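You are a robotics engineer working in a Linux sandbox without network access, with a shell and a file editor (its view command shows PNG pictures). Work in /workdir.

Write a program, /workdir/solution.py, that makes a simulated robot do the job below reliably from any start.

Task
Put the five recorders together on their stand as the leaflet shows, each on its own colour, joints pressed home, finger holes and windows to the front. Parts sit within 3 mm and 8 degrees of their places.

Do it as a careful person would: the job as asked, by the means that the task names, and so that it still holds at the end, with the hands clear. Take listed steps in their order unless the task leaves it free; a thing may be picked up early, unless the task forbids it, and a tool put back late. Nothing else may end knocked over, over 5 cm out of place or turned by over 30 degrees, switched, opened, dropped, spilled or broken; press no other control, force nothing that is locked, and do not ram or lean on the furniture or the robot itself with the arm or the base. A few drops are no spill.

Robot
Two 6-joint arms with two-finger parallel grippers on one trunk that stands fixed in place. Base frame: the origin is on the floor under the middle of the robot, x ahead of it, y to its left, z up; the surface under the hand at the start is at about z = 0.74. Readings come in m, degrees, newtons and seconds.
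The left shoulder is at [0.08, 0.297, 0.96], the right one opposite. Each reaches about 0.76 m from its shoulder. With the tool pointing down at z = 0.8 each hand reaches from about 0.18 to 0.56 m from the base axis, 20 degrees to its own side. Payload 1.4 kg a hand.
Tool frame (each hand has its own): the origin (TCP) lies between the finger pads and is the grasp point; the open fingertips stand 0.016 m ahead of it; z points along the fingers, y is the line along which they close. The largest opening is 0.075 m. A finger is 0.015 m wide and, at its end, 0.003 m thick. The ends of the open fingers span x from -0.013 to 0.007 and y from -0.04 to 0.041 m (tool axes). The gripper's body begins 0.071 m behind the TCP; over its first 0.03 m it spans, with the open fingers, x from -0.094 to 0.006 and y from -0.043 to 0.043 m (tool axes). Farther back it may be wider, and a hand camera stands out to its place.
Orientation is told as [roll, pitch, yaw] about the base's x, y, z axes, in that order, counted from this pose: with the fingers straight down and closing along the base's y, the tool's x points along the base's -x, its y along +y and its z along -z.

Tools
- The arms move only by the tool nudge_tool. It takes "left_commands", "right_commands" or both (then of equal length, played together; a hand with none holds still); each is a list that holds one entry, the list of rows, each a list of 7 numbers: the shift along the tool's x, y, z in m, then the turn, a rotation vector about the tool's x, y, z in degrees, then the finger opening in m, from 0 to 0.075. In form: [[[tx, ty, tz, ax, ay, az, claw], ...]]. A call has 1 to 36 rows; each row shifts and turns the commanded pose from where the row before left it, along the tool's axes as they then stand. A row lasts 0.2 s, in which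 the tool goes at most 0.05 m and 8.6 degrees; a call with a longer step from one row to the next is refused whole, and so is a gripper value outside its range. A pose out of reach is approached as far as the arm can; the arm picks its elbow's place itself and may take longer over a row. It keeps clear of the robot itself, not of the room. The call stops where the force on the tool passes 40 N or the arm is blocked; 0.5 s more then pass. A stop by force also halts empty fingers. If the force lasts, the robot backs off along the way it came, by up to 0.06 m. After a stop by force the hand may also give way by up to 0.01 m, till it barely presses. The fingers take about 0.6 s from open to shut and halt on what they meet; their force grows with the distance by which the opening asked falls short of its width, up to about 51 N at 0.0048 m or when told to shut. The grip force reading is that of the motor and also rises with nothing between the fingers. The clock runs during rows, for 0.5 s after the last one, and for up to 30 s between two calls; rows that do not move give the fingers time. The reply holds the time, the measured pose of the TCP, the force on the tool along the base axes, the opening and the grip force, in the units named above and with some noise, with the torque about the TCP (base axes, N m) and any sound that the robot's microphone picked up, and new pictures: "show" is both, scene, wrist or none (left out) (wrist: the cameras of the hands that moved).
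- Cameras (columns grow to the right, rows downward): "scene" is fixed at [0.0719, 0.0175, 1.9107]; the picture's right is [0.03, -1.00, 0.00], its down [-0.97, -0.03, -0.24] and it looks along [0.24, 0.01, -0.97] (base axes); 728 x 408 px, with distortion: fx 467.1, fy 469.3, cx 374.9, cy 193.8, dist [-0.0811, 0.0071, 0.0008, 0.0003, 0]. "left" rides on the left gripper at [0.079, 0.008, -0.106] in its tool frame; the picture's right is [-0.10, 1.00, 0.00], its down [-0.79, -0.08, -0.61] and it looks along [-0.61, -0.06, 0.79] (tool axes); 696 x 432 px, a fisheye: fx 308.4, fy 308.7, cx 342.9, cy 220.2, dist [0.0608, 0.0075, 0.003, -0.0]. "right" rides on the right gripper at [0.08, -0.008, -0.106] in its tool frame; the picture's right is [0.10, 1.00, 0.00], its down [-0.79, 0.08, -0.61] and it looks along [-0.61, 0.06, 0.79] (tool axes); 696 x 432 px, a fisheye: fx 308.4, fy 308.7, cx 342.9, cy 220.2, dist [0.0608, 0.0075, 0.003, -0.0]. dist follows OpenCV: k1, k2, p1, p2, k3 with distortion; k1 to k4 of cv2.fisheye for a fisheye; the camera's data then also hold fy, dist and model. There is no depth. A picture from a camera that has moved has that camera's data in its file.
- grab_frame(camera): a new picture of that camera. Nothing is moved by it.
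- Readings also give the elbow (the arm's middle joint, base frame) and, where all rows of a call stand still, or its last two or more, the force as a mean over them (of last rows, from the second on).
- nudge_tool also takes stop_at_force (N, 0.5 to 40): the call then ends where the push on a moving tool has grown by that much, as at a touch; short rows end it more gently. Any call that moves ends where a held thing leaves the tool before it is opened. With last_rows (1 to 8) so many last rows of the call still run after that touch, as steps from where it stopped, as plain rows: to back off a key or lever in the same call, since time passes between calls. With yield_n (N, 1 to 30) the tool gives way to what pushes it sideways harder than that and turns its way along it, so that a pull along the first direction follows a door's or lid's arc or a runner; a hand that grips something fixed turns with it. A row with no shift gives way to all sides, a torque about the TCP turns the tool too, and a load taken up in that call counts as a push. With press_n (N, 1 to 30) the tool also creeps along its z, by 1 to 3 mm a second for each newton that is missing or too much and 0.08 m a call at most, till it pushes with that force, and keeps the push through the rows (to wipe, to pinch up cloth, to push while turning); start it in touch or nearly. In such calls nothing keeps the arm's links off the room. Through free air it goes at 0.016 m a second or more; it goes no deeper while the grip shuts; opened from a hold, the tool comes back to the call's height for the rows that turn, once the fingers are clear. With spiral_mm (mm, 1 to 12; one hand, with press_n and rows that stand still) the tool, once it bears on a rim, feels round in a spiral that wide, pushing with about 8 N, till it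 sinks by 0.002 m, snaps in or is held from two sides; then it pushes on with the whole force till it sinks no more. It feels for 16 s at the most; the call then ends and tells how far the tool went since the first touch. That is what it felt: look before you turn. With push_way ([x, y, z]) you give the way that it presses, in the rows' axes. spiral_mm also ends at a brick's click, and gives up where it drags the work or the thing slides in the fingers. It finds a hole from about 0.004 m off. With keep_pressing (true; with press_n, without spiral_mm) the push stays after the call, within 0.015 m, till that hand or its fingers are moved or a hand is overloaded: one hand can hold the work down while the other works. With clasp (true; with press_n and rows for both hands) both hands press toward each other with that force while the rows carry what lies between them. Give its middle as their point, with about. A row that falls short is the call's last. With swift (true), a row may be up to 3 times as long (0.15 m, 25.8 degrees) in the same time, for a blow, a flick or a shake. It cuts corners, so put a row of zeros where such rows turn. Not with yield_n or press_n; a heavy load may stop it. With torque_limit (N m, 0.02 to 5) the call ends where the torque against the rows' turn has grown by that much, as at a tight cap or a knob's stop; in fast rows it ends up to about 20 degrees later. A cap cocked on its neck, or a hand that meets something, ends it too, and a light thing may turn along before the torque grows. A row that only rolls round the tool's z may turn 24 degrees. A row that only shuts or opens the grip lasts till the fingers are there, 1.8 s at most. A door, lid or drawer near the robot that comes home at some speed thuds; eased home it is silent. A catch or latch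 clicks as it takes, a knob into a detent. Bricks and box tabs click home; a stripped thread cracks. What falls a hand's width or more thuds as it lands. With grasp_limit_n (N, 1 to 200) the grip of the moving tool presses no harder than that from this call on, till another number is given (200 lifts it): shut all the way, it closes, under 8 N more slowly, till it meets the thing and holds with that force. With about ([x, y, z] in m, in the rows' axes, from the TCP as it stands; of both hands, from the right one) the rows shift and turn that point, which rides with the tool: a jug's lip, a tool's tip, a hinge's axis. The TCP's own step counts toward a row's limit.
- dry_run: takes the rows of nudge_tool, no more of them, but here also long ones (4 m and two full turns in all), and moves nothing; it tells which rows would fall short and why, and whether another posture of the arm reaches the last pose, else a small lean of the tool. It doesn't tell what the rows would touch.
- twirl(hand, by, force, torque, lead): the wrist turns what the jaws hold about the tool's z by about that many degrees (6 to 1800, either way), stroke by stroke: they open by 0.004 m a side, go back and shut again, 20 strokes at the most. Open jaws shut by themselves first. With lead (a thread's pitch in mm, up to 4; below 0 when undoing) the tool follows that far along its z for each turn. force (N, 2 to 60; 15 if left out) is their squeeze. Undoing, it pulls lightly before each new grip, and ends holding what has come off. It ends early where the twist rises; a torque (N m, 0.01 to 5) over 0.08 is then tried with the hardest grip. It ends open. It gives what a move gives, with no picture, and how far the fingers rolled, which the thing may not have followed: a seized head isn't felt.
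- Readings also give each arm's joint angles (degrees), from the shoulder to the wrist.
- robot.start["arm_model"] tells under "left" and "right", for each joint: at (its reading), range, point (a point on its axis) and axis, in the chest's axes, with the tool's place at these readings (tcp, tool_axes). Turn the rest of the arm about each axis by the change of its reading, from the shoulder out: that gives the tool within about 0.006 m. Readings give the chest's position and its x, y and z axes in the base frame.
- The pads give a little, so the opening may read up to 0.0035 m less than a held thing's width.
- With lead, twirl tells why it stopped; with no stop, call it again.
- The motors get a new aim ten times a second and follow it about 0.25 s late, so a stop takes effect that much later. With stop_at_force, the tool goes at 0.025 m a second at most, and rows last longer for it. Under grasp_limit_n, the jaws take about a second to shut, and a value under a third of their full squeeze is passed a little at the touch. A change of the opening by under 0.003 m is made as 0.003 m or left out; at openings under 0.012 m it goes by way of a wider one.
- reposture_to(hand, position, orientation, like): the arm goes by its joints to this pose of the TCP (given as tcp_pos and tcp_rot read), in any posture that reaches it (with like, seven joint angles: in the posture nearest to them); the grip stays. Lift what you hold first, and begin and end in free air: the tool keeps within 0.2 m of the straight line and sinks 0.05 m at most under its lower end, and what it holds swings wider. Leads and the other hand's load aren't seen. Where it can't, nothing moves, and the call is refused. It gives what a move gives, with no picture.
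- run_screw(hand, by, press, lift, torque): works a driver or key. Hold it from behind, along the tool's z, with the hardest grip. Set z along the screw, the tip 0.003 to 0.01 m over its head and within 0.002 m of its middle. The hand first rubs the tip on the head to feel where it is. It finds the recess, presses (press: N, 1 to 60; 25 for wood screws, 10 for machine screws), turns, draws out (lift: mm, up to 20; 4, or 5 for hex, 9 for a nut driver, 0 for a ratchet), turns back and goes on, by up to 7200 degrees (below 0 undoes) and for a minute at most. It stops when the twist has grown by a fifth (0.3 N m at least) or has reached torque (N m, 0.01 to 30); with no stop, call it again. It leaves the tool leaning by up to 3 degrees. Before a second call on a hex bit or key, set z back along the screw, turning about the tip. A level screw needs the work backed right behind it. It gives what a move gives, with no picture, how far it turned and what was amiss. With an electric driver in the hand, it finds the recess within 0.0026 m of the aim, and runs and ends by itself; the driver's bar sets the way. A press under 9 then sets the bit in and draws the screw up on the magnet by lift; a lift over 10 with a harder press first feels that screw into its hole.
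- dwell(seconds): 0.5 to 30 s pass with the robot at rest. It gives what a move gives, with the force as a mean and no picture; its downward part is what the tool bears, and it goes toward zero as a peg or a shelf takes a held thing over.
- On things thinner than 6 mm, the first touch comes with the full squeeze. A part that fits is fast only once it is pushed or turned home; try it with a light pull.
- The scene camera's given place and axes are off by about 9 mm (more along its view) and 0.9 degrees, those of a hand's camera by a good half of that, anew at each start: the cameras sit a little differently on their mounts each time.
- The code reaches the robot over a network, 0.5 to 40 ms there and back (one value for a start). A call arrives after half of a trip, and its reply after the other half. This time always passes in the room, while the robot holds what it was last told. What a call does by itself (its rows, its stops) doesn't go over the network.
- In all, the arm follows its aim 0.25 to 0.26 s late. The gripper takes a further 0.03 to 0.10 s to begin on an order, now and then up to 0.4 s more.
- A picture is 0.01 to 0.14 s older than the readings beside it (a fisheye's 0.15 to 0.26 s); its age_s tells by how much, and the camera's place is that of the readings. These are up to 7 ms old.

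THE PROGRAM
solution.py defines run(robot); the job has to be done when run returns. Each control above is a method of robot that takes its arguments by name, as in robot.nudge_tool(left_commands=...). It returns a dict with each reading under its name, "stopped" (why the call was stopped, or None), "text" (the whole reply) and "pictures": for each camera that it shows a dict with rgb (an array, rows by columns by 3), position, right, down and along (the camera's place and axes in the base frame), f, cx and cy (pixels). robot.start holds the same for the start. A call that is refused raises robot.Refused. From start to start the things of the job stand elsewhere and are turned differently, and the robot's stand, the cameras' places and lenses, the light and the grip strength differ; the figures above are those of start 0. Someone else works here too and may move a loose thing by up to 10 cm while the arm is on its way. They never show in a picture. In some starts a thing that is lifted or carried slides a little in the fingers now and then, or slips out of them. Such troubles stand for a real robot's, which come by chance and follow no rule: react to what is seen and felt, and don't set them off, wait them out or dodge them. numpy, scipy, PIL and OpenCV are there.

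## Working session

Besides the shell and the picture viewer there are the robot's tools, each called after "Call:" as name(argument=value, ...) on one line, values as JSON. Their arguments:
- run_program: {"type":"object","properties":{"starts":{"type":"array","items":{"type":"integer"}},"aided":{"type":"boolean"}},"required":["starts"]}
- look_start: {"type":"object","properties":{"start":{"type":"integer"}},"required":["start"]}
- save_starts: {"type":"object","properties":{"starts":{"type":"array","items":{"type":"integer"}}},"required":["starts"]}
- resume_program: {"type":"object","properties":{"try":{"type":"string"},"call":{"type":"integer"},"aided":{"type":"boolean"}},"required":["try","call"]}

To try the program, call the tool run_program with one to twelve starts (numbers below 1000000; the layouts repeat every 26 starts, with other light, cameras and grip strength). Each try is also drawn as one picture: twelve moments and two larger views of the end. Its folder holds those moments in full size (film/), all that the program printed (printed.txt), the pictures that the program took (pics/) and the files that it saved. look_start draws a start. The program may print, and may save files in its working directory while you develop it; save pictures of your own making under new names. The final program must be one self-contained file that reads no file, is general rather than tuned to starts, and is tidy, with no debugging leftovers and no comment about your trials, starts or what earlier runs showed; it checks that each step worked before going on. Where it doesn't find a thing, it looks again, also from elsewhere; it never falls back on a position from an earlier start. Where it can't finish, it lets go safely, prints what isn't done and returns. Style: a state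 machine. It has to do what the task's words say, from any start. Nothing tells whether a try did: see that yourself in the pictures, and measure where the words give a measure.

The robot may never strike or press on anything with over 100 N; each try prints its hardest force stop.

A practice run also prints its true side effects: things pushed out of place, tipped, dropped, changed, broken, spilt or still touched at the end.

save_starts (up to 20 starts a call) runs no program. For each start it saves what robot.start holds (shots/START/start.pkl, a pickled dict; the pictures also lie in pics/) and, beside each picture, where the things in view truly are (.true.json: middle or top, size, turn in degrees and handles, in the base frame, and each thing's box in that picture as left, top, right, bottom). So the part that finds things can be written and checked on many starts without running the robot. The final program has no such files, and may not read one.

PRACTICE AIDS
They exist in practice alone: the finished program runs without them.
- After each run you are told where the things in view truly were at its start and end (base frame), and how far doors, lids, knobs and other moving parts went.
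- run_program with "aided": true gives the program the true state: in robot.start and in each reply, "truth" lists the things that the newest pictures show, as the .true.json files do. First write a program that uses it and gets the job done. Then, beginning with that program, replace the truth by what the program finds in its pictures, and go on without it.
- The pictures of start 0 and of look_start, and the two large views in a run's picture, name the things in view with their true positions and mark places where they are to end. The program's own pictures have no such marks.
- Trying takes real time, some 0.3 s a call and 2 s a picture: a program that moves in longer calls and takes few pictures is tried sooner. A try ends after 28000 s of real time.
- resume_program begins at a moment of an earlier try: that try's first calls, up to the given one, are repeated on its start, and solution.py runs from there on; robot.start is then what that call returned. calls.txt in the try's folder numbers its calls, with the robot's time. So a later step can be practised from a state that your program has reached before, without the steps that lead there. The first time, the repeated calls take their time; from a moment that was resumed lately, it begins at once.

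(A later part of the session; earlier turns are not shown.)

```bash
cd /workdir && cat src/50_scene.py; sed -n 8,45p src/20_arm.py
```

```text
# --------------------------------------------------------------------- scene

SEEN = 0.42                                                       # support from which a fit is believed
GLIMPSED = 0.27                                                   # support that will do where a part is expected
CLEARLY = 0.07                                                    # more support that a freer fit must have


def axes_along(axis, normal):
    """Axes with z along an axis and x square to a normal."""
    across = unit(np.cross(axis, normal))
    return np.column_stack([across, unit(np.cross(axis, across)), unit(axis)])


def loose(part, shift, rise, tilt):
    """The freedom, for fit(), of a part that rests somewhere. Only a head's outline tells its spin."""
    spin = 15 * shift if part.kind == "head" and not part.sure else 0.0001
    if part.upright:
        return frame(part.point(0)), [shift, shift, rise, tilt, tilt, spin]
    return frame(part.point(0.5), axes_along(part.pose[:3, 2], Z)), [shift, rise, shift, tilt, 20 * shift, spin]


def gripped(part, shift):
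    """The freedom, for fit(), of a part between the fingers."""
    spin = 15 if part.kind == "head" and not part.sure else 0.01
    return (frame(rotation=axes_along(part.place[:3, 2], -Y)),
            np.multiply([1, 0.5, 1, 15 if part.kind == "foot" else 8, 25, spin], shift))


class Scene:
    """What is known of the things on the table."""

    def __init__(self):
        shapes = {(kind, small): Shape(kind, small) for kind in KINDS for small in (False, True)}
        self.parts = {(colour, kind): Part(colour, kind, shapes[kind, colour in SMALL], faced=kind in ("seat", "head"))
                      for kind in ("seat", "body", "head", "foot") for colour in COLOURS}
        self.fixtures = {"table": Solid(frame((0.5, 0, TABLE - 0.1)), (1, 2, 0.1)),
                         "plate": PLATE, "trunk": Solid(frame((-0.08, 0, 1.3)), 0.5 * Z, 0.05)}
        self.table_spots = np.zeros((0, 3))

    def of_kind(self, kind):
        return [self.parts[colour, kind] for colour in COLOURS]

    @property
    def pieces(self):
        return [part for part in self.parts.values() if part.kind != "seat"]

    @property
    def known(self):
        return [part for part in self.parts.values() if part.place is not None]

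    def besides(self, part):
        return [other for other in self.known if other is not part]

    def mate(self, part):
        """What a part belongs on."""
        return self.parts[part.colour, KINDS[KINDS.index(part.kind) - 1]]

    def stack(self, part):
        """A part and those joined to it below."""
        return [part] + (self.stack(self.mate(part)) if part.joined else [])

    def off_nest(self, part):
        """From where a part's lower end belongs to where it is."""
        mate = self.mate(part)
        return part.point(0) - carry(mate.pose, mate.shape.nest * Z)

    def seated(self, part):
        """Whether a part is on the one below it, and that on its peg; a head needn't be all the way down."""
        if part.kind == "seat":
            return True
        if part.place is None or part.pose[2, 2] < 0.99 or not self.seated(self.mate(part)):
            return False
        aside = np.linalg.norm((part.point(0) - self.parts[part.colour, "seat"].point(0))[:2])
        return aside < 0.011 and -0.007 < self.off_nest(part)[2] < (0.016 if part.kind == "head" else 0.007)

    def cover(self, part):
        """The part that sits on this one, or None."""
        return next((other for other in self.pieces if self.mate(other) is part and self.seated(other)), None)

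    def due(self, part):
        """Whether something is amiss with a part that can be put right now."""
        free = not (self.cover(part) and self.cover(part).joined)
        return self.fault(part) and free and self.seated(part if part.joined else self.mate(part))

    def turns(self, part):
        """By how much a part and each of those joined to it are turned from the front."""
        front = yaw(self.parts[part.colour, "seat"].pose)
        return np.unwrap([wrap(yaw(each.pose) - front) for each in self.stack(part)])

    def off_front(self, part):
        return (self.turns(part).min() + self.turns(part).max()) / 2

    def fault(self, part):
        """What is still amiss with a part, or None. A recorder is trued up finely once it is whole."""
        if not self.seated(part):
            return "is not in its place"
        if not part.joined and part.kind != "foot":
            return "is not pressed home"
        askew = np.abs(self.turns(part)).max() > (4 if part.kind == "head" else 10) * DEG
        if not part.faced or askew and abs(self.off_front(part)) > 1.5 * DEG:
            return "does not face the front"
        return None

    def due_pose(self, part):
        """Where a part belongs: in line with the one below, and once joined to that, facing front with it."""
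        mate = self.mate(part)
        if part.joined:
            return about(part.point(0), -self.off_front(part)) @ part.pose
        if not self.seated(mate):
            return self.due_pose(mate) @ frame(mate.shape.nest * Z)
        facing = yaw(self.parts[part.colour, "seat"].pose) + self.off_front(mate)
        return frame(carry(mate.pose, mate.shape.nest * Z), turn(2, facing))

    def shown(self, part, view):
        """The share of a part that nothing hides in a view."""
        probes = carry(part.pose_in(view), np.outer(np.arange(0.1, 1, 0.2), Z) * part.shape.length)
        clear = in_sight(view, probes, self.besides(part))
        rays = probes + np.geomspace(0.06, 0.9, 12)[:, None, None] * (view.eye - probes)
        for solid in self.fixtures.values():
            clear &= (solid.distance(rays) > 0).all(0)
        return clear.mean()

    def nearest(self, part, views, count=7):
        """The closest views of a part."""
        views = sorted(views, key=lambda view: np.linalg.norm(view.eye - part.point(0.5)))
        return tuple(itertools.islice((view for view in views if self.shown(part, view) > 0.5), count))

    def let_go(self, part):
        """Notes that a part, with those joined to it, rests where it is."""
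        for each in reversed(self.stack(part)):
            each.place, each.holder, each.sure = each.pose, None, False
            if self.seated(each):
                settling = self.off_nest(each) * [1, 1, each.joined or each.kind != "head"]
                each.place = frame(each.point(0) - settling, turn(2, yaw(each.pose)))

    def glimpse(self, part, views, enough):
        """The pose in which some views show a resting part about where it should be, or None."""
        place = None
        for shift in (0.002, 0.007):
            trial = replace(part)
            support = fit({trial: loose(trial, shift, shift / 2, 3 * shift)}, views, self.known, 2 * shift)[0]
            if support > enough:
                enough, place = support + CLEARLY, trial.place
            if support > SEEN:
                break
        return place

    def sight(self, part, views):
        """Brings a resting part's pose up to date; tells whether the views show it about there."""
        place = self.glimpse(part, views, GLIMPSED + 0.03)
        if place is not None:
            for below in self.stack(part)[1:]:
                below.place = about(below.point(0), yaw(place) - yaw(part.pose)) @ below.place
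            part.place = place
        return place is not None

    def face_stack(self, part, views):
        """Finds where a part and those joined to it face; a window can't be told from the fingers beside it."""
        stack = self.stack(part)
        before = [each.place for each in stack]
        spins = {each: yaw(inverse(place) @ each.place) for each, place in zip(stack, before)
                 if not (each.kind == "head" and each.holder)
                 and face(each, views, self.besides(each), faintly=not part.joined)}
        for each, place in zip(stack, before):
            if part.joined and each not in spins:
                each.place, each.faced = place @ frame(rotation=turn(2, np.mean([*spins.values()] or 0))), True

    def gauge(self, part, views, mate=None):
        """Measures how a part lies in the fingers, and with that where its mate stands; a slip must show plainly."""
        axis = part.place[:3, 2]
        settled = [(0.002, frame()), (0.006, frame()), (0.006, twist([0, 0, 0, *np.cross(Y, axis) * axis[1]]))]
        slips = [*frame(np.outer([-0.012, 0.012, -0.024, -0.036], axis)), *frame(rotation=turn(1, [-0.35, 0.35]))]
        enough, best = GLIMPSED, None
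        for number, (shift, slip) in enumerate(settled + [(0.006, slip) for slip in slips]):
            if number == len(settled):
                enough = max(enough, SEEN) + CLEARLY
            trials = [replace(part, place=slip @ part.place)] + ([replace(mate)] if mate else [])
            slacks = {each: gripped(each, shift) if each.holder else loose(each, 0.002, 0.001, 0.01) for each in trials}
            support = fit(slacks, views, self.known, 2 * shift)
            if support[0] > enough and support.min() > GLIMPSED:
                enough, best = support[0] + CLEARLY, trials
                if support[0] > SEEN + CLEARLY:
                    break
        if not best:
            raise Hitch("it isn't seen in the fingers as it should be")
        for each, trial in zip((part, mate), best):
            each.place = trial.place
            self.face_stack(each, views)

    def gone(self, views):
        """The loose parts that these views should show and don't."""
        for part in self.known:
            if not part.holder and not self.seated(part):
                clear = [view for view in views
                         if np.linalg.norm(view.eye - part.point(0.5)) < 0.38 and self.shown(part, view) == 1]
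                if clear and self.glimpse(part, clear, GLIMPSED) is None:
                    yield part

    def find_leaflet(self, points):
        """The leaflet is the plane on the table that bears most of the matched spots."""
        points = points[Solid(frame((0.72, 0, 0.93)), (0.28, 0.6, 0.17)).near(points, 0)]
        if len(points) < 30:
            raise Hitch("no leaflet is seen")
        terms = np.column_stack([points[:, 1:], np.ones(len(points))])
        picks = DICE.integers(len(points), size=(300, 3))
        near = np.abs(points[:, 0] - (np.linalg.pinv(terms[picks]) @ points[picks, :1])[..., 0] @ terms.T) < 0.003
        near = near[near.sum(1).argmax()]
        back = unit(np.r_[1, -np.linalg.lstsq(terms[near], points[near, 0], rcond=None)[0][:2]])
        axes = np.column_stack([back, unit(np.cross(Z, back)), np.cross(back, unit(np.cross(Z, back)))])
        low, high = np.percentile(points[near] @ axes, [3, 97], axis=0) + LEAFLET_MARGINS
        pose, half = frame(axes @ (low + high) / 2, axes), (high - low) / 2
        self.fixtures["leaflet"] = Solid(pose, half)
        self.fixtures["prop"] = Solid(pose @ frame(0.055 * X), half + [0.055, -0.04, 0])

    def find_stand(self, votes, views):
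        stand, seats = votes.stand(), self.of_kind("seat")
        for seat, spot in zip(seats, SEATS):
            seat.place = stand @ frame(spot)
        support = np.array([fit({seat: loose(seat, 0.01, 0.01, 0.001)}, self.nearest(seat, views), reach=0.012)[0]
                            for seat in seats])
        if np.median(support) < 0.3:
            raise Hitch("the stand is not seen")
        spots = np.array([seat.point(0) for seat in seats])
        row = np.median([unit(b - a) for a, b in itertools.combinations(spots, 2)], axis=0)
        axes = turn(2, np.arctan2(-row[0], row[1]))
        stand = frame(np.median(spots - SEATS @ axes.T, axis=0), axes)
        for seat, spot in zip(seats, SEATS):
            seat.place = stand @ frame(spot)
        self.fixtures["stand"] = Solid(stand @ frame(-STAND_SIZE / 2 * Z), STAND_SIZE / 2)

    def find_supports(self):
        """The drying board's pegs are where bodies stand raised; there is table as far as things are on it."""
        for body in self.of_kind("body"):
            if body in self.known and body.upright and abs(body.point(0)[2] - TABLE - BOARD_SIZE[2]) < 0.008:
                half = BOARD_PEG / 2 * Z
                self.fixtures[f"peg of the {body}"] = Solid(frame(body.point(0) + half), half, 0.005)
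        pegs = [solid.pose[:2, 3] for name, solid in self.fixtures.items() if name.startswith("peg")]
        if pegs:
            (x, y), (first, second), angle = cv2.minAreaRect(np.float32(pegs))
            axes = turn(2, (angle + 90 * (first < second)) * DEG)
            self.fixtures["board"] = Solid(frame((x, y, TABLE + BOARD_SIZE[2] / 2), axes), BOARD_SIZE / 2)
        things = np.vstack([self.table_spots] + [part.point(0.5) for part in self.known])
        axes = [np.arange(low, high, 0.015) for low, high in zip(things.min(0)[:2], things.max(0)[:2])]
        self.table_spots = np.stack(np.meshgrid(*axes, TABLE), -1).reshape(-1, 3)

    def find(self, parts, votes, views):
        """Looks for parts wherever their colours show."""
        for part in parts:
            part.place = None
        for name in ("stand", "leaflet", "prop"):
            votes.strike(self.fixtures[name], 0.007)
        for part in self.known:
            votes.strike(part.solid, 0.004)
        for effort, part in itertools.product((3, 36), parts):
            if part.place is not None:
                continue
            guesses = [pose for _, pose in sorted(votes.guesses(part, 5), key=lambda guess: -guess[0])[:8]]
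            for pose in (guesses[:1] + guesses[:3]) * 7:
                middle = frame(carry(pose, part.shape.length / 2 * Z))
                guesses.append(middle @ twist(DICE.normal(0, [0.012, 0.012, 0, 0, 0, 0.15])) @ inverse(middle) @ pose)
            best = (SEEN + 0.15 / effort, None)
            for guess in guesses[:effort]:
                best = max([best, *self.try_out(part, guess, views)], key=lambda result: result[0])
                if best[0] > SEEN + 0.06:
                    break
            part.place = best[1]
            if part.place is not None:
                votes.strike(part.solid, 0.004)

    def retrieve(self, part, haunts, middle, views):
        """Seeks a missing part at some likely poses and round a spot on the table; tells whether it is found."""
        def haunted(enough):
            places = (self.glimpse(replace(part, place=haunt), views, enough) for haunt in haunts)
            return next((place for place in places if place is not None), None)

        part.place = haunted(SEEN)
        if part.place is None:
            part.faced, part.sure, part.doubt = part.kind == "head", False, 0.0
            self.find([part], Votes(views, np.clip(middle[:2] + [[-0.24], [0.24]], *TABLE_CORNERS)), views)
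        if part.place is None:
            part.place = haunted(SEEN - CLEARLY)
        if part.place is None:
            return False
        part.joined = part.joined and self.seated(part)
        self.face_stack(part, views)
        self.find_supports()
        return True

    def try_out(self, part, guess, views):
        """Fits from a guessed pose, both ways round if it is a lying one: their support and pose."""
        flipped = guess @ frame(part.shape.length * Z, turn(1, np.pi))
        for start in [guess] if guess[2, 2] > 0.9 else [guess, flipped]:
            trial = replace(part, place=start)
            near = self.nearest(trial, views)
            support = fit({trial: loose(trial, 0.01, 0.007, 0.05)}, near, self.known, 0.014)[0]
            apart = all(other.solid.distance(trial.point(0.5)) > 0.003 for other in self.known if other.kind != "seat")
            if not (apart and len(near) > 1 and support > GLIMPSED):
                continue
            yield support, trial.place
            for spin in AROUND[6::6] if part.kind == "head" else ():
                rolled = replace(trial, place=trial.place @ frame(rotation=turn(2, spin)))
                yield fit({rolled: loose(rolled, 0.007, 0.004, 0.02)}, near, self.known, 0.006)[0] - 0.02, rolled.place

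    def slope(self):
        """The motion that lays the plane on which the parts rest onto the table's."""
        floors = {"seat": STAND_SIZE[2], "body": BOARD_SIZE[2]}
        terms = np.array([[*part.point(0.5)[:2], 1] for part in self.known])
        heights = np.array([(part.point(0)[2] if part.upright else part.point(0.4)[2] - part.shape.radius)
                            - floors.get(part.kind, 0) - TABLE for part in self.known])
        weights = np.ones(len(terms))
        for _ in range(20):
            plane = np.linalg.lstsq(terms * weights[:, None], heights * weights, rcond=None)[0]
            weights = 1 / np.hypot(terms @ plane - heights, 0.001)
        return frame((TABLE - plane[2]) * Z) @ twist([0, 0, 0, -plane[1], plane[0], 0]) @ frame(-TABLE * Z)
BACKLASH = np.array([0.16, 0.07, 0.05, 0.06, 0.11, 0.06]) * DEG
FRICTION = np.array([0.45, 0.65, 1.05, 1.05, 0.9, 0.9]) * DEG     # lead at which a joint slides
FRICTION_BY_LOAD = np.array([0, 0.1, 0, 0.2, 0, 0]) * DEG         # per N m
AT_REST = ((-0.7, -0.7, -0.4, -0.4, -0.6, -0.6),                  # shares of that lead between which it stays put
           (0.7, 0.7, 0.0, 0.6, 0.6, 0.6))
ROW_SHIFT, ROW_TURN, ROWS = 0.045, 8 * DEG, 36
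HOVER = 0.007                                                     # height from which a part is lined up
AJAR = 0.014                                                      # opening that hides least from the camera
WIDEST = 0.075
PLATE = Solid(frame((0, 0, 0.8225)), (0.15, 0.515, 0.0325))       # on which the arms stand


def hand_model():
    """The hand as groups of balls (x, y, z, radius), with the side to which each group opens."""
    ribs = [(0.0135, -0.005, 0.0015, 2), (0.006, -0.012, 0.003, 2), (-0.003, -0.020, 0.004, 3),
            (-0.013, -0.029, 0.0055, 4), (-0.025, -0.040, 0.007, 4), (-0.040, -0.058, 0.0095, 5),
            (-0.061, -0.092, 0.013, 6)]
    finger = np.array([(x, radius, z, radius) for z, back, radius, count in ribs
                       for x in np.linspace(back + 0.8 * radius, 0.0065 - 0.6 * radius, count)])
    rails = [(x, y, -0.089, 0.021) for x in (-0.079, -0.044, -0.009) for y in (-0.033, -0.011, 0.011, 0.033)]
    motor = [(-0.044, 0, z, 0.036) for z in (-0.125, -0.15, -0.175, -0.195)]
    camera = [(x, 0, -0.118, 0.011) for x in (0, 0.02, 0.04, 0.06)] + [(0.083, 0, -0.115, 0.025)]
    return [(finger, 1), (finger * [1, -1, 1, 1], -1), (np.array(rails), 0), (np.array(motor), 0),
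            (np.array(camera), 0)]


HAND = np.vstack([balls for balls, _ in hand_model()])
HAND_SIDE = np.concatenate([[side] * len(balls) for balls, side in hand_model()])
LIMB_STEPS = np.linspace(0, 1, 6)[:, None]
ARM_RADII = np.concatenate([HAND[:, 3], [0.042] * 3, [0.052] * 6, [0.045] * 6])
ARM_GROUPS = np.repeat(np.arange(8), [len(balls) for balls, _ in hand_model()] + [3, 6, 6])


class Arm:
    """One arm: where it truly is, as far as calibration tells, and what it was last told."""

    def __init__(self, side, start):
        self.side, self.sign = side, 1 if side == "left" else -1
```

```bash
cd /workdir && cat src/30_view.py src/35_calibration.py src/40_fitting.py src/45_search.py | cut -c1-200 | head -480; tail -5 mem.txt
```

```text
# --------------------------------------------------------------------- views

def fisheye(points, lens):
    """Pixels of points given in the camera's axes."""
    off = np.hypot(points[..., 0], points[..., 1]) + 1e-12
    angle = np.arctan2(off, points[..., 2])
    square = angle * angle
    scale = angle * (1 + square * (lens[..., 4] + square * (lens[..., 5] + square * lens[..., 6]))) / off
    return points[..., :2] * scale[..., None] * lens[..., :2] + lens[..., 2:4]


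def sight_lines(pixels, lens):
    flat = (pixels - lens[..., 2:4]) / lens[..., :2]
    angle = bent = np.linalg.norm(flat, axis=-1)
    for _ in range(10):
        angle = bent / (1 + angle ** 2 * (lens[..., 4] + angle ** 2 * (lens[..., 5] + angle ** 2 * lens[..., 6])))
    return np.concatenate([unit(flat) * np.sin(angle)[..., None], np.cos(angle)[..., None]], -1)


def sample(image, pixels):
    """An image's values between its pixels."""
    flat = pixels.astype(np.float32).reshape(-1, 2)
    padded = np.vstack([flat, np.zeros((1024 - len(flat) % 1024, 2), np.float32)]).reshape(-1, 1024, 2)
    values = cv2.remap(image, padded, None, cv2.INTER_LINEAR, borderMode=cv2.BORDER_REPLICATE)
    return values.reshape((-1,) + image.shape[2:])[:len(flat)].reshape(pixels.shape[:-1] + image.shape[2:])


def over_plate(eye, points):
    """Whether the lines from an eye to points on the table pass clear of the robot's base plate."""
    front, side, top = PLATE.pose[:3, 3] + PLATE.half
    share = (front - eye[..., :1]) / np.maximum((points - eye)[..., :1], 1e-6)
    _, y, z = np.moveaxis(eye + share * (points - eye), -1, 0)
    return (share[..., 0] < 0) | (np.abs(y) > side) | (z > top + 0.003)


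class View:
    """A hand camera's picture, with where the camera was and what the robot itself hid from it."""

    def __init__(self, rgb, arm, arms):
        self.rgb, self.arm = rgb, arm
        self.black = np.percentile(cv2.blur(rgb, (5, 5))[::4, ::4], 3, axis=(0, 1))
        self.states = {each: (each.reading, each.aim, each.width) for each in arms}
        self.place()

    def place(self, pose=None):
        angles = {arm: arm.true_angles(reading, aim) for arm, (reading, aim, _) in self.states.items()}
        self.tools = {arm: arm.pose(angles[arm]) for arm in angles}
        self.pose = self.tools[self.arm] @ self.arm.mount if pose is None else pose
        self.eye, self.lens = self.pose[:3, 3], self.arm.lens
        self.free = np.zeros(self.rgb.shape[:2], np.float32)      # how far each pixel sees past the robot
        cv2.circle(self.free, self.lens[2:4].astype(int).tolist(), int(1.1 * self.lens[0]), 9.0, -1)
        rim = turn(2, np.arange(8) * np.pi / 4)[..., 0]
        covers = []
        for arm, (_, _, width) in self.states.items():
            middles = carry(inverse(self.pose), arm.balls(angles[arm], width))
            across = unit(np.cross(middles, X))
            edges = middles[:, None] + (ARM_RADII + 0.0015)[:, None, None] * (
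                rim[:, :1] * across[:, None] + rim[:, 1:2] * np.cross(unit(middles), across)[:, None])
            ahead = (unit(middles)[:, 2] > 0.1) & ((ARM_GROUPS < 4) | (arm is not self.arm))
            for group in np.unique(ARM_GROUPS[ahead]):
                own = ahead & (ARM_GROUPS == group)
                hull = cv2.convexHull(fisheye(edges[own], self.lens).round().astype(np.int32).reshape(-1, 2))
                covers.append((np.linalg.norm(middles[own], axis=1).min() - 0.01, hull))
        for depth, hull in sorted(covers, key=lambda cover: -cover[0]):
            cv2.fillConvexPoly(self.free, hull, float(depth))
        self.free[:3] = self.free[-3:] = self.free[:, :3] = self.free[:, -3:] = 0

    def pixels(self, points):
        return fisheye((points - self.eye) @ self.pose[:3, :3], self.lens)

    def sees(self, points, pixels=None):
        pixels = self.pixels(points) if pixels is None else pixels
        clear = sample(self.free, pixels.round()) > np.linalg.norm(points - self.eye, axis=-1)
        return clear if self.eye[0] > PLATE.half[0] else clear & over_plate(self.eye, points)

    def colours(self, pixels):
        """Colours at these pixels, without the camera's cast."""
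        return sample(self.rgb, pixels) * self.arm.gains


# --------------------------------------------------------------- calibration

def match_features(views):
    """Spots seen in three views or more, as arrays of view number, spot number and pixel."""
    sift = cv2.SIFT_create(1200, contrastThreshold=0.012)
    pixels, looks = [], []
    for view in views:
        grey = cv2.cvtColor(view.rgb, cv2.COLOR_RGB2GRAY)
        mask = cv2.erode((view.free > 5).astype(np.uint8), np.ones((15, 15)))
        spots, look = sift.detectAndCompute(grey, mask)
        look = look if spots else np.zeros((0, 128))
        pixels.append(np.reshape([spot.pt for spot in spots], (-1, 2)) - 0.25)
        looks.append(np.sqrt(look / look.sum(1, keepdims=True)))
    first = np.cumsum([0] + [len(each) for each in pixels])
    apart = np.array([[np.linalg.norm(a.eye - b.eye) + 0.25 * np.linalg.norm(a.pose[:3, 2] - b.pose[:3, 2])
                       for b in views] for a in views])
    links = [np.zeros((0, 2), int)]
    for i, j in sorted({(min(i, j), max(i, j)) for i, row in enumerate(apart) for j in np.argsort(row)[1:13]}):
        if min(len(looks[i]), len(looks[j])) < 20:
            continue
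        unlike = 1 - looks[i] @ looks[j].T
        best, two = unlike.argmin(1), np.partition(unlike, 1, axis=1)
        here = np.flatnonzero((two[:, 0] < 0.55 * two[:, 1]) & (unlike.argmin(0)[best] == np.arange(len(best))))
        if len(here) < 18:
            continue
        a, b = sight_lines(pixels[i][here], views[i].lens), sight_lines(pixels[j][best[here]], views[j].lens)
        agree = cv2.findEssentialMat(a[:, :2] / a[:, 2:], b[:, :2] / b[:, 2:], np.eye(3), cv2.RANSAC, 0.999, 0.004)[1]
        if agree is not None and agree.sum() >= 16:
            links.append(np.column_stack([first[i] + here, first[j] + best[here]])[agree.ravel() > 0])
    links = np.vstack(links)
    graph = sparse.coo_matrix((np.ones(len(links)), links.T), shape=(first[-1], first[-1]))
    spot = connected_components(graph, directed=False)[1]
    seen_in = np.repeat(np.arange(len(views)), np.diff(first))
    counts = sparse.coo_matrix((np.ones(len(spot)), (spot, seen_in))).toarray()
    keep = ((counts.sum(1) >= 3) & (counts.max(1) == 1))[spot]
    return seen_in[keep], np.unique(spot[keep], return_inverse=True)[1], np.vstack(pixels)[keep]


def blocks(values, columns, count):
    """A sparse matrix with one block in each row of blocks."""
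    return sparse.bsr_matrix((values, columns, np.arange(len(columns) + 1)),
                             shape=(values.shape[1] * len(columns), values.shape[2] * count)).tocsr()


def sums(values, index):
    out = np.zeros((index.max() + 1,) + values.shape[1:])
    np.add.at(out, index, values)
    return out


def bundle_adjust(cameras, spread, seen_in, spot, pixels):
    """The values, of zero mean and a known spread, for which cameras(values) best explain the matched spots."""
    values = np.zeros(len(spread))
    poses, lenses = cameras(values)
    lines = (poses[seen_in, :3, :3] @ sight_lines(pixels, lenses[seen_in])[..., None])
    across = 1.001 * np.eye(3) - lines * lines.transpose(0, 2, 1)
    points = np.linalg.solve(sums(across, spot), sums(across @ (poses[seen_in, :3, 3:] + 0.7 * lines), spot))[..., 0]
    for step in range(22):
        poses, lenses = cameras(values)
        if step % 4 == 0:
            moved = [cameras(values + nudge) for nudge in 1e-6 * np.eye(len(values))]
            by_value = np.array([np.hstack([untwist(inverse(poses) @ pose), lens - lenses]).ravel()
                                 for pose, lens in moved]).T / 1e-6
        back, lens = inverse(poses)[seen_in], lenses[seen_in]
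        local = (back[:, :3, :3] @ points[spot, :, None])[..., 0] + back[:, :3, 3]
        shown = fisheye(local, lens)
        miss = np.linalg.norm(shown - pixels, axis=1)
        weight = 2.5 / np.hypot(1, miss / max(0.6, 30 * 0.6 ** step))[:, None, None]
        by_local = weight * np.stack([fisheye(local + n, lens) - shown for n in 1e-6 * np.eye(3)], -1) / 1e-6
        by_lens = weight * np.stack([fisheye(local, lens + n) - shown for n in np.eye(7)], -1)
        by_point = by_local @ back[:, :3, :3]
        by_camera = blocks(np.concatenate([-by_local, np.cross(by_local, local[:, None]), by_lens], 2),
                           seen_in, len(poses))
        away = points - poses[:, :3, 3].mean(0)
        away /= (away ** 2).sum(1, keepdims=True)
        damping = 1e-6 * np.eye(3) + max(0.003, 30 * 0.4 ** step) * away[:, :, None] * away[:, None]
        slack = blocks(np.linalg.inv(sums(by_point.transpose(0, 2, 1) @ by_point, spot) + damping),
                       np.arange(len(points)), len(points))
        by_point, gaps = blocks(by_point, spot, len(points)), ((shown - pixels) * weight[:, 0]).ravel()
        tie, pull = by_camera.T @ by_point, by_point.T @ gaps
        normal = by_value.T @ (by_camera.T @ by_camera - tie @ slack @ tie.T).toarray() @ by_value
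        change = -np.linalg.solve(normal + np.diag(spread ** -2.0),
                                  by_value.T @ (by_camera.T @ gaps - tie @ (slack @ pull)) + values / spread ** 2)
        points = points - (slack @ (pull + tie.T @ (by_value @ change))).reshape(-1, 3)
        values = values + change
    return values, points[sums(miss, spot) < 0.8 * np.bincount(spot)], np.median(miss)


def likely_skew(arm):
    """The motion that best makes up for zero errors and sag while the hand points down over the table."""
    spots = np.array(list(itertools.product((0.2, 0.4), (-0.1, 0.1), (-0.15, 0.0))))
    aims = joint_angles(frame(spots, hand_axes(0.0, 0.0)))
    true = chain(aims + arm.offset - arm.give(aims, 0.0))[2][:, :3, 3]
    terms = np.vstack([np.hstack([np.eye(3), np.cross(spot, np.eye(3))]) for spot in spots])
    return np.linalg.lstsq(terms, (spots - true).ravel(), rcond=None)[0]


def calibrate(arms, views):
    """Finds how arms and cameras truly stand from what they saw; returns points in the room."""
    side = np.array([arms.index(view.arm) for view in views])
    readings, aims = (np.array([view.states[view.arm][k] for view in views]) for k in (0, 1))
    given = [(arm.offset, arm.mount, arm.flex, arm.backlash, arm.lens) for arm in arms]
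    arm_spread = np.r_[[0.002] * 3, [0.005] * 3, MISREADING, [0.006] * 3, [0.01] * 3, 0.2 * FLEX, 0.4 * BACKLASH,
                       [4.0] * 4, 0.01, 0.002, 0.001]

    def cameras(values):
        poses, slips = np.zeros((len(views), 4, 4)), values[2 * len(arm_spread):].reshape(-1, 6)
        for k, (arm, (offset, mount, flex, backlash, lens)) in enumerate(zip(arms, given)):
            own = np.split(values[k * len(arm_spread):][:len(arm_spread)], [6, 12, 18, 24, 30])
            arm.offset, arm.mount = offset + own[1], mount @ twist(own[2])
            arm.flex, arm.backlash, arm.lens = flex + own[3], backlash + own[4], lens + own[5]
            arm.skew = likely_skew(arm) + own[0]
            poses[side == k] = arm.pose((arm.true_angles(readings, aims) + slips)[side == k]) @ arm.mount
        return poses, np.array([arm.lens for arm in arms])[side]

    matches = match_features(views)
    if len(matches[0]) < 300:
        raise Hitch("the pictures have too little in common")
    values, points, miss = bundle_adjust(cameras, np.r_[arm_spread, arm_spread, [0.03 * DEG] * readings.size], *matches)
    for view, pose in zip(views, cameras(values * (miss < 1))[0]):
        view.place(pose)
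    if not miss < 1:
        raise Hitch("the pictures don't agree")
    return points


# ------------------------------------------------------------ colour and fit

# Tints as log(red / green), log(blue / green): at their dullest, at their fullest, and how far they scatter.
TINTS = {
    "red": (0.52, -0.1, 1.0, -0.1, 0.06), "cream": (0.06, -0.2, 0.16, -0.29, 0.045),
    "brown": (0.3, -0.19, 0.5, -0.32, 0.05), "blue": (0.04, 0.15, -0.26, 0.52, 0.06),
    "green": (-0.03, -0.29, -0.48, -0.42, 0.065), "ivory": (0.0, -0.1, 0.15, -0.18, 0.07),
    "wood": (0.22, -0.27, 0.28, -0.45, 0.06)}
TABLE_TINT = np.array([0.13, 0.0, -0.21])


def likeness(colours, tint):
    """How well colours suit a tint, from 0 to 1."""
    logs = np.log(colours + np.float32(6))
    u, v = logs[..., 0] - logs[..., 1] - tint[..., 0], logs[..., 2] - logs[..., 1] - tint[..., 1]
    du, dv = tint[..., 2] - tint[..., 0], tint[..., 3] - tint[..., 1]
    share = np.clip((u * du + v * dv) / (du * du + dv * dv), 0, 1)
    return np.exp(-0.5 * ((u - share * du) ** 2 + (v - share * dv) ** 2) / tint[..., 4] ** 2)


def balance_colours(arm, views):
    """Takes the cast out of an arm's camera, with the table as its measure."""
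    spots = np.stack(np.meshgrid(np.arange(0.2, 0.7, 0.02), np.arange(-0.5, 0.5, 0.02), TABLE), -1).reshape(-1, 3)
    logs = np.log(6.0 + np.vstack([sample(view.rgb, view.pixels(spots))[view.sees(spots)]
                                   for view in views if view.arm is arm]))
    arm.gains = np.exp(TABLE_TINT - np.median(logs - logs[:, 1:2], axis=0)).astype(np.float32)


def in_sight(view, points, others):
    """Which points neither the robot nor one of the other parts hides."""
    clear = view.sees(points)
    if others:
        poses = np.array([other.pose_in(view) for other in others])
        length, radius = np.array([(other.shape.length, other.shape.radius) for other in others]).T
        ray, foot, axis = unit(points - view.eye), poses[:, :3, 3] - view.eye, poses[:, :3, 2]
        slant, ahead, rise = ray @ axis.T, ray @ foot.T, (foot * axis).sum(1)
        height = np.clip((slant * ahead - rise) / (1.0001 - slant ** 2), radius / 2, length - radius / 2)
        depth = ahead + height * slant
        aside = (foot ** 2).sum(1) + 2 * height * rise + height ** 2 - depth ** 2
        nearer = (depth > 0) & (depth < np.linalg.norm(points - view.eye, axis=-1, keepdims=True) - 0.025)
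        clear &= ~(nearer & (aside < radius ** 2)).any(-1)
    return clear


EDGE_STEPS = np.arange(-20, 21)
EDGE_FILTER = np.float32((lambda d: d * np.exp(-d * d / 4.5) / 2.17)(EDGE_STEPS - EDGE_STEPS[4:-4, None]))


def trace(view, points, normals, tints, reach):
    """Edges across an outline: how far out each lies from its point, and how well it suits the part."""
    step = np.maximum(0.5 * np.linalg.norm(points - view.eye, axis=1, keepdims=True) / view.lens[0], reach / 15)
    middles = view.pixels(points)[:, None]
    across = view.pixels(points + step * normals)[:, None] - middles
    lines, aside = middles + EDGE_STEPS[:, None] * across, 1.3 * unit(across[..., ::-1] * [1, -1])
    colours = view.colours(np.array([lines - aside, lines, lines + aside])).mean(0)
    change = EDGE_FILTER @ colours / (colours.mean((1, 2), keepdims=True) + 25)
    strength = np.sqrt(change.mean(-1) ** 2 + 5 * change.var(-1)) + 1e-6
    before, here, after = strength[:, :-2], strength[:, 1:-1], strength[:, 2:]
    peaks = (here > before) & (here >= after)
    shifts = np.where(peaks, (after - before) / np.where(peaks, 2 * (2 * here - before - after), 1), 0)
    like = likeness(colours, tints[:, None])
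    inside, outside = like[:, 1:-9], like[:, 9:-1]
    merit = peaks * here ** 3 / (here ** 2 + 0.035 ** 2) / cv2.dilate(here, np.ones((1, 13)))
    return (EDGE_STEPS[5:-5] + shifts) * step, merit * (0.15 + 0.85 * inside) * (1 - 0.6 * outside)


def fit(slacks, views, others=(), reach=0.004):
    """Lays the outlines of parts on the edges in the views; returns how well each is borne out.

    slacks gives each part's freedom: some axes, and the spread of its shift and turn in them.
    """
    parts = list(slacks)
    first = [part.place for part in parts]
    firmness = np.concatenate([slacks[part][1] for part in parts] + [[0.0005] * 3 * len(views)]) ** -2.0
    values, support = np.zeros(len(firmness)), np.zeros(len(parts))
    for blur in reach * 0.4 ** np.arange(int(np.log(0.0005 / reach) / np.log(0.4)) + 1):
        lines = []
        for (i, part), (j, view) in itertools.product(enumerate(parts), enumerate(views)):
            pose = part.pose_in(view)
            points, normals, paints = part.shape.outline(carry(inverse(pose), view.eye))
            quarters = 4 * i + (points[:, 2] / part.shape.length * 3.99).astype(int)
            points, normals = carry(pose, points), normals @ pose[:3, :3].T
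            seen = in_sight(view, points + 0.001 * normals, [other for other in others if str(other) != str(part)])
            for other in others:
                if other.colour == part.colour and other.kind != part.kind:
                    seen &= ~other.shape.holds(carry(inverse(other.pose_in(view)), points))
            if seen.sum() < 6:
                continue
            points, normals = points[seen], normals[seen]
            tints = np.array([TINTS[name] for name in (part.colour, "ivory", "wood")])[paints[seen]]
            axes = pose @ inverse(part.place) @ slacks[part][0]
            rates = np.zeros((len(points), len(values)))
            rates[:, 6 * i:][:, :3] = normals @ axes[:3, :3]
            rates[:, 6 * i:][:, 3:6] = np.cross(points - axes[:3, 3], normals) @ axes[:3, :3]
            offsets, merits = trace(view, points, normals, tints, 2 * blur)
            offsets += (rates @ values)[:, None]
            rates[:, 6 * len(parts) + 3 * j:][:, :3] = normals
            grain = np.linalg.norm(points - view.eye, axis=1) / view.lens[0]
            lines.append((rates, offsets, merits, grain, quarters[seen]))
        if not lines:
            break
        rates, offsets, merits, grain, quarters = map(np.concatenate, zip(*lines))
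        for share in np.geomspace(1, 0.35, 6):
            width = np.hypot(0.7 * blur * share, 0.5 * grain)
            pulls = merits * np.exp(-0.5 * ((offsets - (rates @ values)[:, None]) / width[:, None]) ** 2)
            total = pulls.sum(1)
            weighted = rates.T / (total + 0.15) / (2 * width) ** 2
            values = np.linalg.solve(weighted * total @ rates + np.diag(firmness), weighted @ (pulls * offsets).sum(1))
        for i, part in enumerate(parts):
            part.place = slacks[part][0] @ twist(values[6 * i:][:6]) @ inverse(slacks[part][0]) @ first[i]
        sought, met = (np.bincount(quarters, share / grain, 4 * len(parts)).reshape(-1, 4)
                       for share in (1, total / (total + 0.15)))
        support = sought.sum(1) / ((sought * (sought + 10000) / (met + 3500)).sum(1) + 10000)
    return support


SPINS = np.arange(-180, 180) * DEG


def mark_darkness(part, view, others):
    """For each mark and each turn of the part: darkness found and expected, noise, and how square the view is."""
    pose, shape = part.pose_in(view), part.shape
    ahead, aside = (unit(carry(inverse(pose), view.eye) * [1, 1, 0]) @ turn(2, SPINS)).T[:2]
    grain = np.linalg.norm(carry(pose, shape.length / 2 * Z) - view.eye) / view.lens[0]
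    depth, shadow = RECESS if part.kind == "head" else (0, 0)
    for height, angle, tall, wide in shape.marks:
        out, beyond, half = turn(2, SPINS + angle)[..., 0], tall + 2.2 * grain, wide / shape.radius_at(height) / DEG
        heights = height + np.reshape([-0.3 * tall, 0.3 * tall, -beyond - shadow, beyond], (4, 1, 1))
        points = carry(pose, (shape.radius_at(heights) + 0.0003 - depth) * out + heights * Z)
        normals = unit(np.cross(np.cross(Z, out) @ pose[:3, :3].T, points[3] - points[2]))
        facing = (normals * unit(view.eye - points[0])).sum(1)
        clear = (facing > 0.1) & in_sight(view, points[0] + 0.002 * normals, others)
        light = (view.colours(view.pixels(points)) - view.black * view.arm.gains).max(-1)
        plain = np.maximum(light[2:].min(0), 3)
        darkness = np.clip((light[2:].min(0) - light[:2].mean(0)) / plain, -0.3, 1)
        found = gaussian_filter1d(darkness * clear, 0.6 * half, mode="wrap")
        area = tall * wide * np.maximum(facing, 0) / grain ** 2
        plainly = np.clip(facing / 0.2 - 1.6, 0, 1) * minimum_filter1d(clear, int(2 * half), mode="wrap")
        noise, square = 2.5 / plain, np.abs(ahead)
        if part.kind == "head":                                   # a window is told by its sharp nearer rim
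            slope = gaussian_filter1d(darkness, 1.5, order=1, mode="wrap") * clear
            rim = np.where(aside > 0, -np.roll(slope, -round(half)), np.roll(slope, round(half)))
            found, noise, square = np.minimum(6 * rim, 1.5 * found), noise / 2, square ** 0.5
        yield found, 0.75 * plainly * area / (area + 2), 0.04 + noise, square


def face(part, views, others, faintly=False):
    """Turns a part's axes so that x points where its holes or window are; tells whether they were seen squarely.

    With faintly, a faint sight of them will do if it is where they are expected.
    """
    marks = []
    for view in views if len(part.shape.marks) else ():
        twins = {replace(part): shift for shift in (0.001, 0.004)}
        support = {twin: fit({twin: (twin.place, [shift] * 3 + [0.004, 0.004, 0.0001])}, [view], others, 2 * shift)[0]
                   for twin, shift in twins.items()}
        twin = max(support, key=support.get)
        if support[twin] > 0.3:
            places = twin.place @ frame(np.outer(np.linspace(-0.02, 0.02, 5), Z) * part.shape.length)
            marks += max((list(mark_darkness(replace(twin, place=place), view, others)) for place in places),
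                         key=lambda each: sum(dark * due / (noise + 0.1) for dark, due, noise, _ in each).max())
    if not marks:
        return False
    found, expected, noise, square = np.moveaxis(marks, 1, 0)
    scatter = noise ** 2 + expected ** 2 / 50
    evidence = ((np.clip(found, 0, 1.3 * expected) - expected / 2) * expected / scatter).sum(0)
    against = np.minimum(maximum_filter1d(evidence, 25, mode="wrap"), 0)
    part.faced &= bool(against[len(SPINS) // 2] > -5)
    expectation = np.log1p(300 * part.faced * np.exp(-0.5 * (SPINS / (12 * DEG)) ** 2))
    odds = evidence + part.doubt + expectation
    belief, best = np.exp(odds - odds.max()), odds.argmax()
    near = np.abs(wrap(SPINS - SPINS[best])) < 12 * DEG
    seen = bool(evidence[best] + 0.8 * faintly * expectation[best] > 7 and belief[near].sum() > 0.95 * belief.sum())
    squarely = seen and bool((square * (np.minimum(found, expected) > 0.15))[:, best].max() > 0.65)
    if seen:
        darkness = (expected * (0.02 + square ** 4) / noise ** 2)[:, best] @ found * near
        belief = np.maximum(darkness - 0.85 * darkness.max(), 0)
    spin = np.angle(belief @ np.exp(1j * SPINS))
    if squarely or not part.faced or seen and abs(spin) > 10 * DEG:
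        part.place = part.place @ frame(rotation=turn(2, spin))
        part.faced, part.sure = seen, squarely
        part.doubt = np.roll(part.doubt + against, -round(spin / DEG)) * (not seen)
    return squarely


# -------------------------------------------------------------------- search

CELL, LAYER = 0.005, 0.018
LAYERS = TABLE + 0.012 + LAYER * np.arange(8)
TABLE_CORNERS = np.array([[0.13, -0.69], [0.88, 0.69]])


def colour_maps(view):
    """For each pixel, how much it looks like a part of each colour."""
    colours = cv2.GaussianBlur(view.rgb * view.arm.gains, (0, 0), 1.0)
    maps = {colour: likeness(colours, np.float32(TINTS[colour])) for colour in COLOURS}
    # The table is cream too, so cream counts only beside a crisp edge between cream and cream.
    light = np.log(colours.mean(-1) + 25)
    edges = np.hypot(cv2.Sobel(light, -1, 1, 0), cv2.Sobel(light, -1, 0, 1)) / 8
    edges = np.clip((edges - cv2.blur(edges, (11, 11)) - 0.003) / 0.008, 0, 1)
    edges = cv2.blur(edges * cv2.erode(maps["cream"], np.ones((7, 7))), (3, 3))
    disc = cv2.getStructuringElement(cv2.MORPH_ELLIPSE, (21, 21))
    beside_edge = np.minimum(1.5 * cv2.dilate(edges, disc), 1)
    maps["cream"] = cv2.morphologyEx(maps["cream"], cv2.MORPH_CLOSE, disc) * beside_edge
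    return np.dstack(list(maps.values()))


class Votes:
    """How strongly some views speak for each colour, on a grid in the space over the table."""

    def __init__(self, views, corners=TABLE_CORNERS):
        axes = [np.arange(low, high, CELL) for low, high in np.transpose(corners)]
        self.grid = np.stack(np.meshgrid(*axes, LAYERS, indexing="ij"), -1).astype(np.float32)
        self.votes = np.zeros(self.grid.shape[:3] + (len(COLOURS),), np.float32)
        total = np.full(self.grid.shape[:3] + (1,), 1.5, np.float32)
        for view in views:
            pixels = view.pixels(self.grid)
            seen = view.sees(self.grid, pixels)
            weight = 1 / (0.05 + ((self.grid[seen] - view.eye) ** 2).sum(-1, keepdims=True))
            self.votes[seen] += weight * sample(colour_maps(view), pixels[seen])
            total[seen] += weight
        self.votes /= total
        self.open = np.ones(self.grid.shape[:3], bool)

    def at(self, colour, points, anywhere=True):
        cells = np.rint((points - self.grid[0, 0, 0]) / [CELL, CELL, LAYER]).astype(int)
        cells = np.moveaxis(np.clip(cells, 0, np.array(self.grid.shape[:3]) - 1), -1, 0)
        return self.votes[(*cells, COLOURS.index(colour))] * (anywhere | self.open[tuple(cells)])

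    def strike(self, solid, margin):
        """Rules out the room that something known fills."""
        near = solid.near(self.grid, margin)
        self.open[near] &= solid.distance(self.grid[near]) > margin

    def guesses(self, part, count):
        """The likeliest poses of a part, standing and lying."""
        length, own = part.shape.length, self.votes[..., COLOURS.index(part.colour)]
        contrast = (cv2.blur(own, (3, 3)) - cv2.blur(own, (17, 17))) * self.open
        along = np.linspace(-0.38, 0.38, 7)[:, None] * length * Z
        about = turn(2, np.arange(12) * np.pi / 6)[..., 0] * ([[0.03], [0.05]] * 6)
        core = np.vstack([along + 0.007 * side for side in (X, Y, -X, -Y)])
        beside = np.vstack([along + 0.032 * X, along - 0.032 * X, np.outer([-1, 1] * 3, Z) * (length / 2 + 0.008)])
        lying = turn(2, np.arange(18) * np.pi / 18) @ turn(0, np.pi / 2)
        for layer, height, axes, around in [(2, TABLE + length / 2 + 0.004, np.eye(3)[None], about),
                                            (0, TABLE + part.shape.radius, lying, beside),
                                            (2, TABLE + part.shape.radius + 0.022, lying, beside)]:
            cells = np.argsort(-contrast[..., layer], axis=None)[:1200]
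            middles = self.grid[..., 0, :].reshape(-1, 3)[cells] * [1, 1, 0] + height * Z
            poses = frame(middles[:, None], axes).reshape(-1, 4, 4)
            inside = np.sqrt(self.at(part.colour, carry(poses, core), False)).mean(1) ** 2
            scores = inside - 0.8 * self.at(part.colour, carry(poses, around)).mean(1)
            for rank in range(count):
                best = scores.argmax()
                yield scores[best] / (1 + rank), poses[best] @ frame(-length / 2 * Z)
                scores[np.linalg.norm(poses[:, :3, 3] - poses[best, :3, 3], axis=1) < 0.022] = -1

    def stand(self):
        """The likeliest pose of the stand: x points to its front."""
        middles = self.grid[..., 0, :].reshape(-1, 1, 3)
        found = []
        for axes in turn(2, np.pi + np.arange(-12, 13, 3) * DEG):
            scores = sum(self.at(colour, middles + (seat + 0.013 * np.array([X, Y, -X, -Y])) @ axes.T).sum(1)
                         for colour, seat in zip(COLOURS, SEATS))
            found.append((scores.max(), frame([*middles[scores.argmax(), 0, :2], TABLE + STAND_SIZE[2]], axes)))
        return max(found, key=lambda each: each[0])[1]
19:46:54 Mem: 3984 309 3745 13 108 3675
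19:47:54 Mem: 3984 309 3745 13 108 3675
19:48:54 Mem: 3984 309 3744 13 108 3674
19:49:54 Mem: 3984 310 3743 13 108 3673
19:50:54 Mem: 3984 310 3743 13 108 3673
```

```bash
cd /workdir && diff -r src dev/src_good3 && echo same; cat src/[0-9]*.py > /tmp/final.py; awk 'length > 120 {print FILENAME": "FNR}' /tmp/final.py; python -m pyflakes /tmp/final.py 2>&1 | head; cat dev/names.py | head -30; grep -n -i -E "start[0-9 ]|trial|debug|truth|todo|earlier|open\(" /tmp/final.py | head -30
```

```text
same
python3.13: No module named pyflakes
import sys,dis,builtins,types
src=open(sys.argv[1]).read();code=compile(src,'s','exec');g={'__name__':'s'};sys.modules['s']=types.ModuleType('s');exec(code,g)
def walk(c):
    for i in dis.get_instructions(c):
        if i.opname=='LOAD_GLOBAL' and i.argval not in g and not hasattr(builtins,i.argval): print('UNDEFINED',i.argval,c.co_name)
    for k in c.co_consts:
        if isinstance(k,types.CodeType): walk(k)
walk(code)
1266:            trial = replace(part)
1267:            support = fit({trial: loose(trial, shift, shift / 2, 3 * shift)}, views, self.known, 2 * shift)[0]
1269:                enough, place = support + CLEARLY, trial.place
1303:            trials = [replace(part, place=slip @ part.place)] + ([replace(mate)] if mate else [])
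1304:            slacks = {each: gripped(each, shift) if each.holder else loose(each, 0.002, 0.001, 0.01) for each in trials}
1307:                enough, best = support[0] + CLEARLY, trials
1312:        for each, trial in zip((part, mate), best):
1313:            each.place = trial.place
1418:        for start in [guess] if guess[2, 2] > 0.9 else [guess, flipped]:
1419:            trial = replace(part, place=start)
1420:            near = self.nearest(trial, views)
1421:            support = fit({trial: loose(trial, 0.01, 0.007, 0.05)}, near, self.known, 0.014)[0]
1422:            apart = all(other.solid.distance(trial.point(0.5)) > 0.003 for other in self.known if other.kind != "seat")
1425:            yield support, trial.place
1427:                rolled = replace(trial, place=trial.place @ frame(rotation=turn(2, spin)))
```

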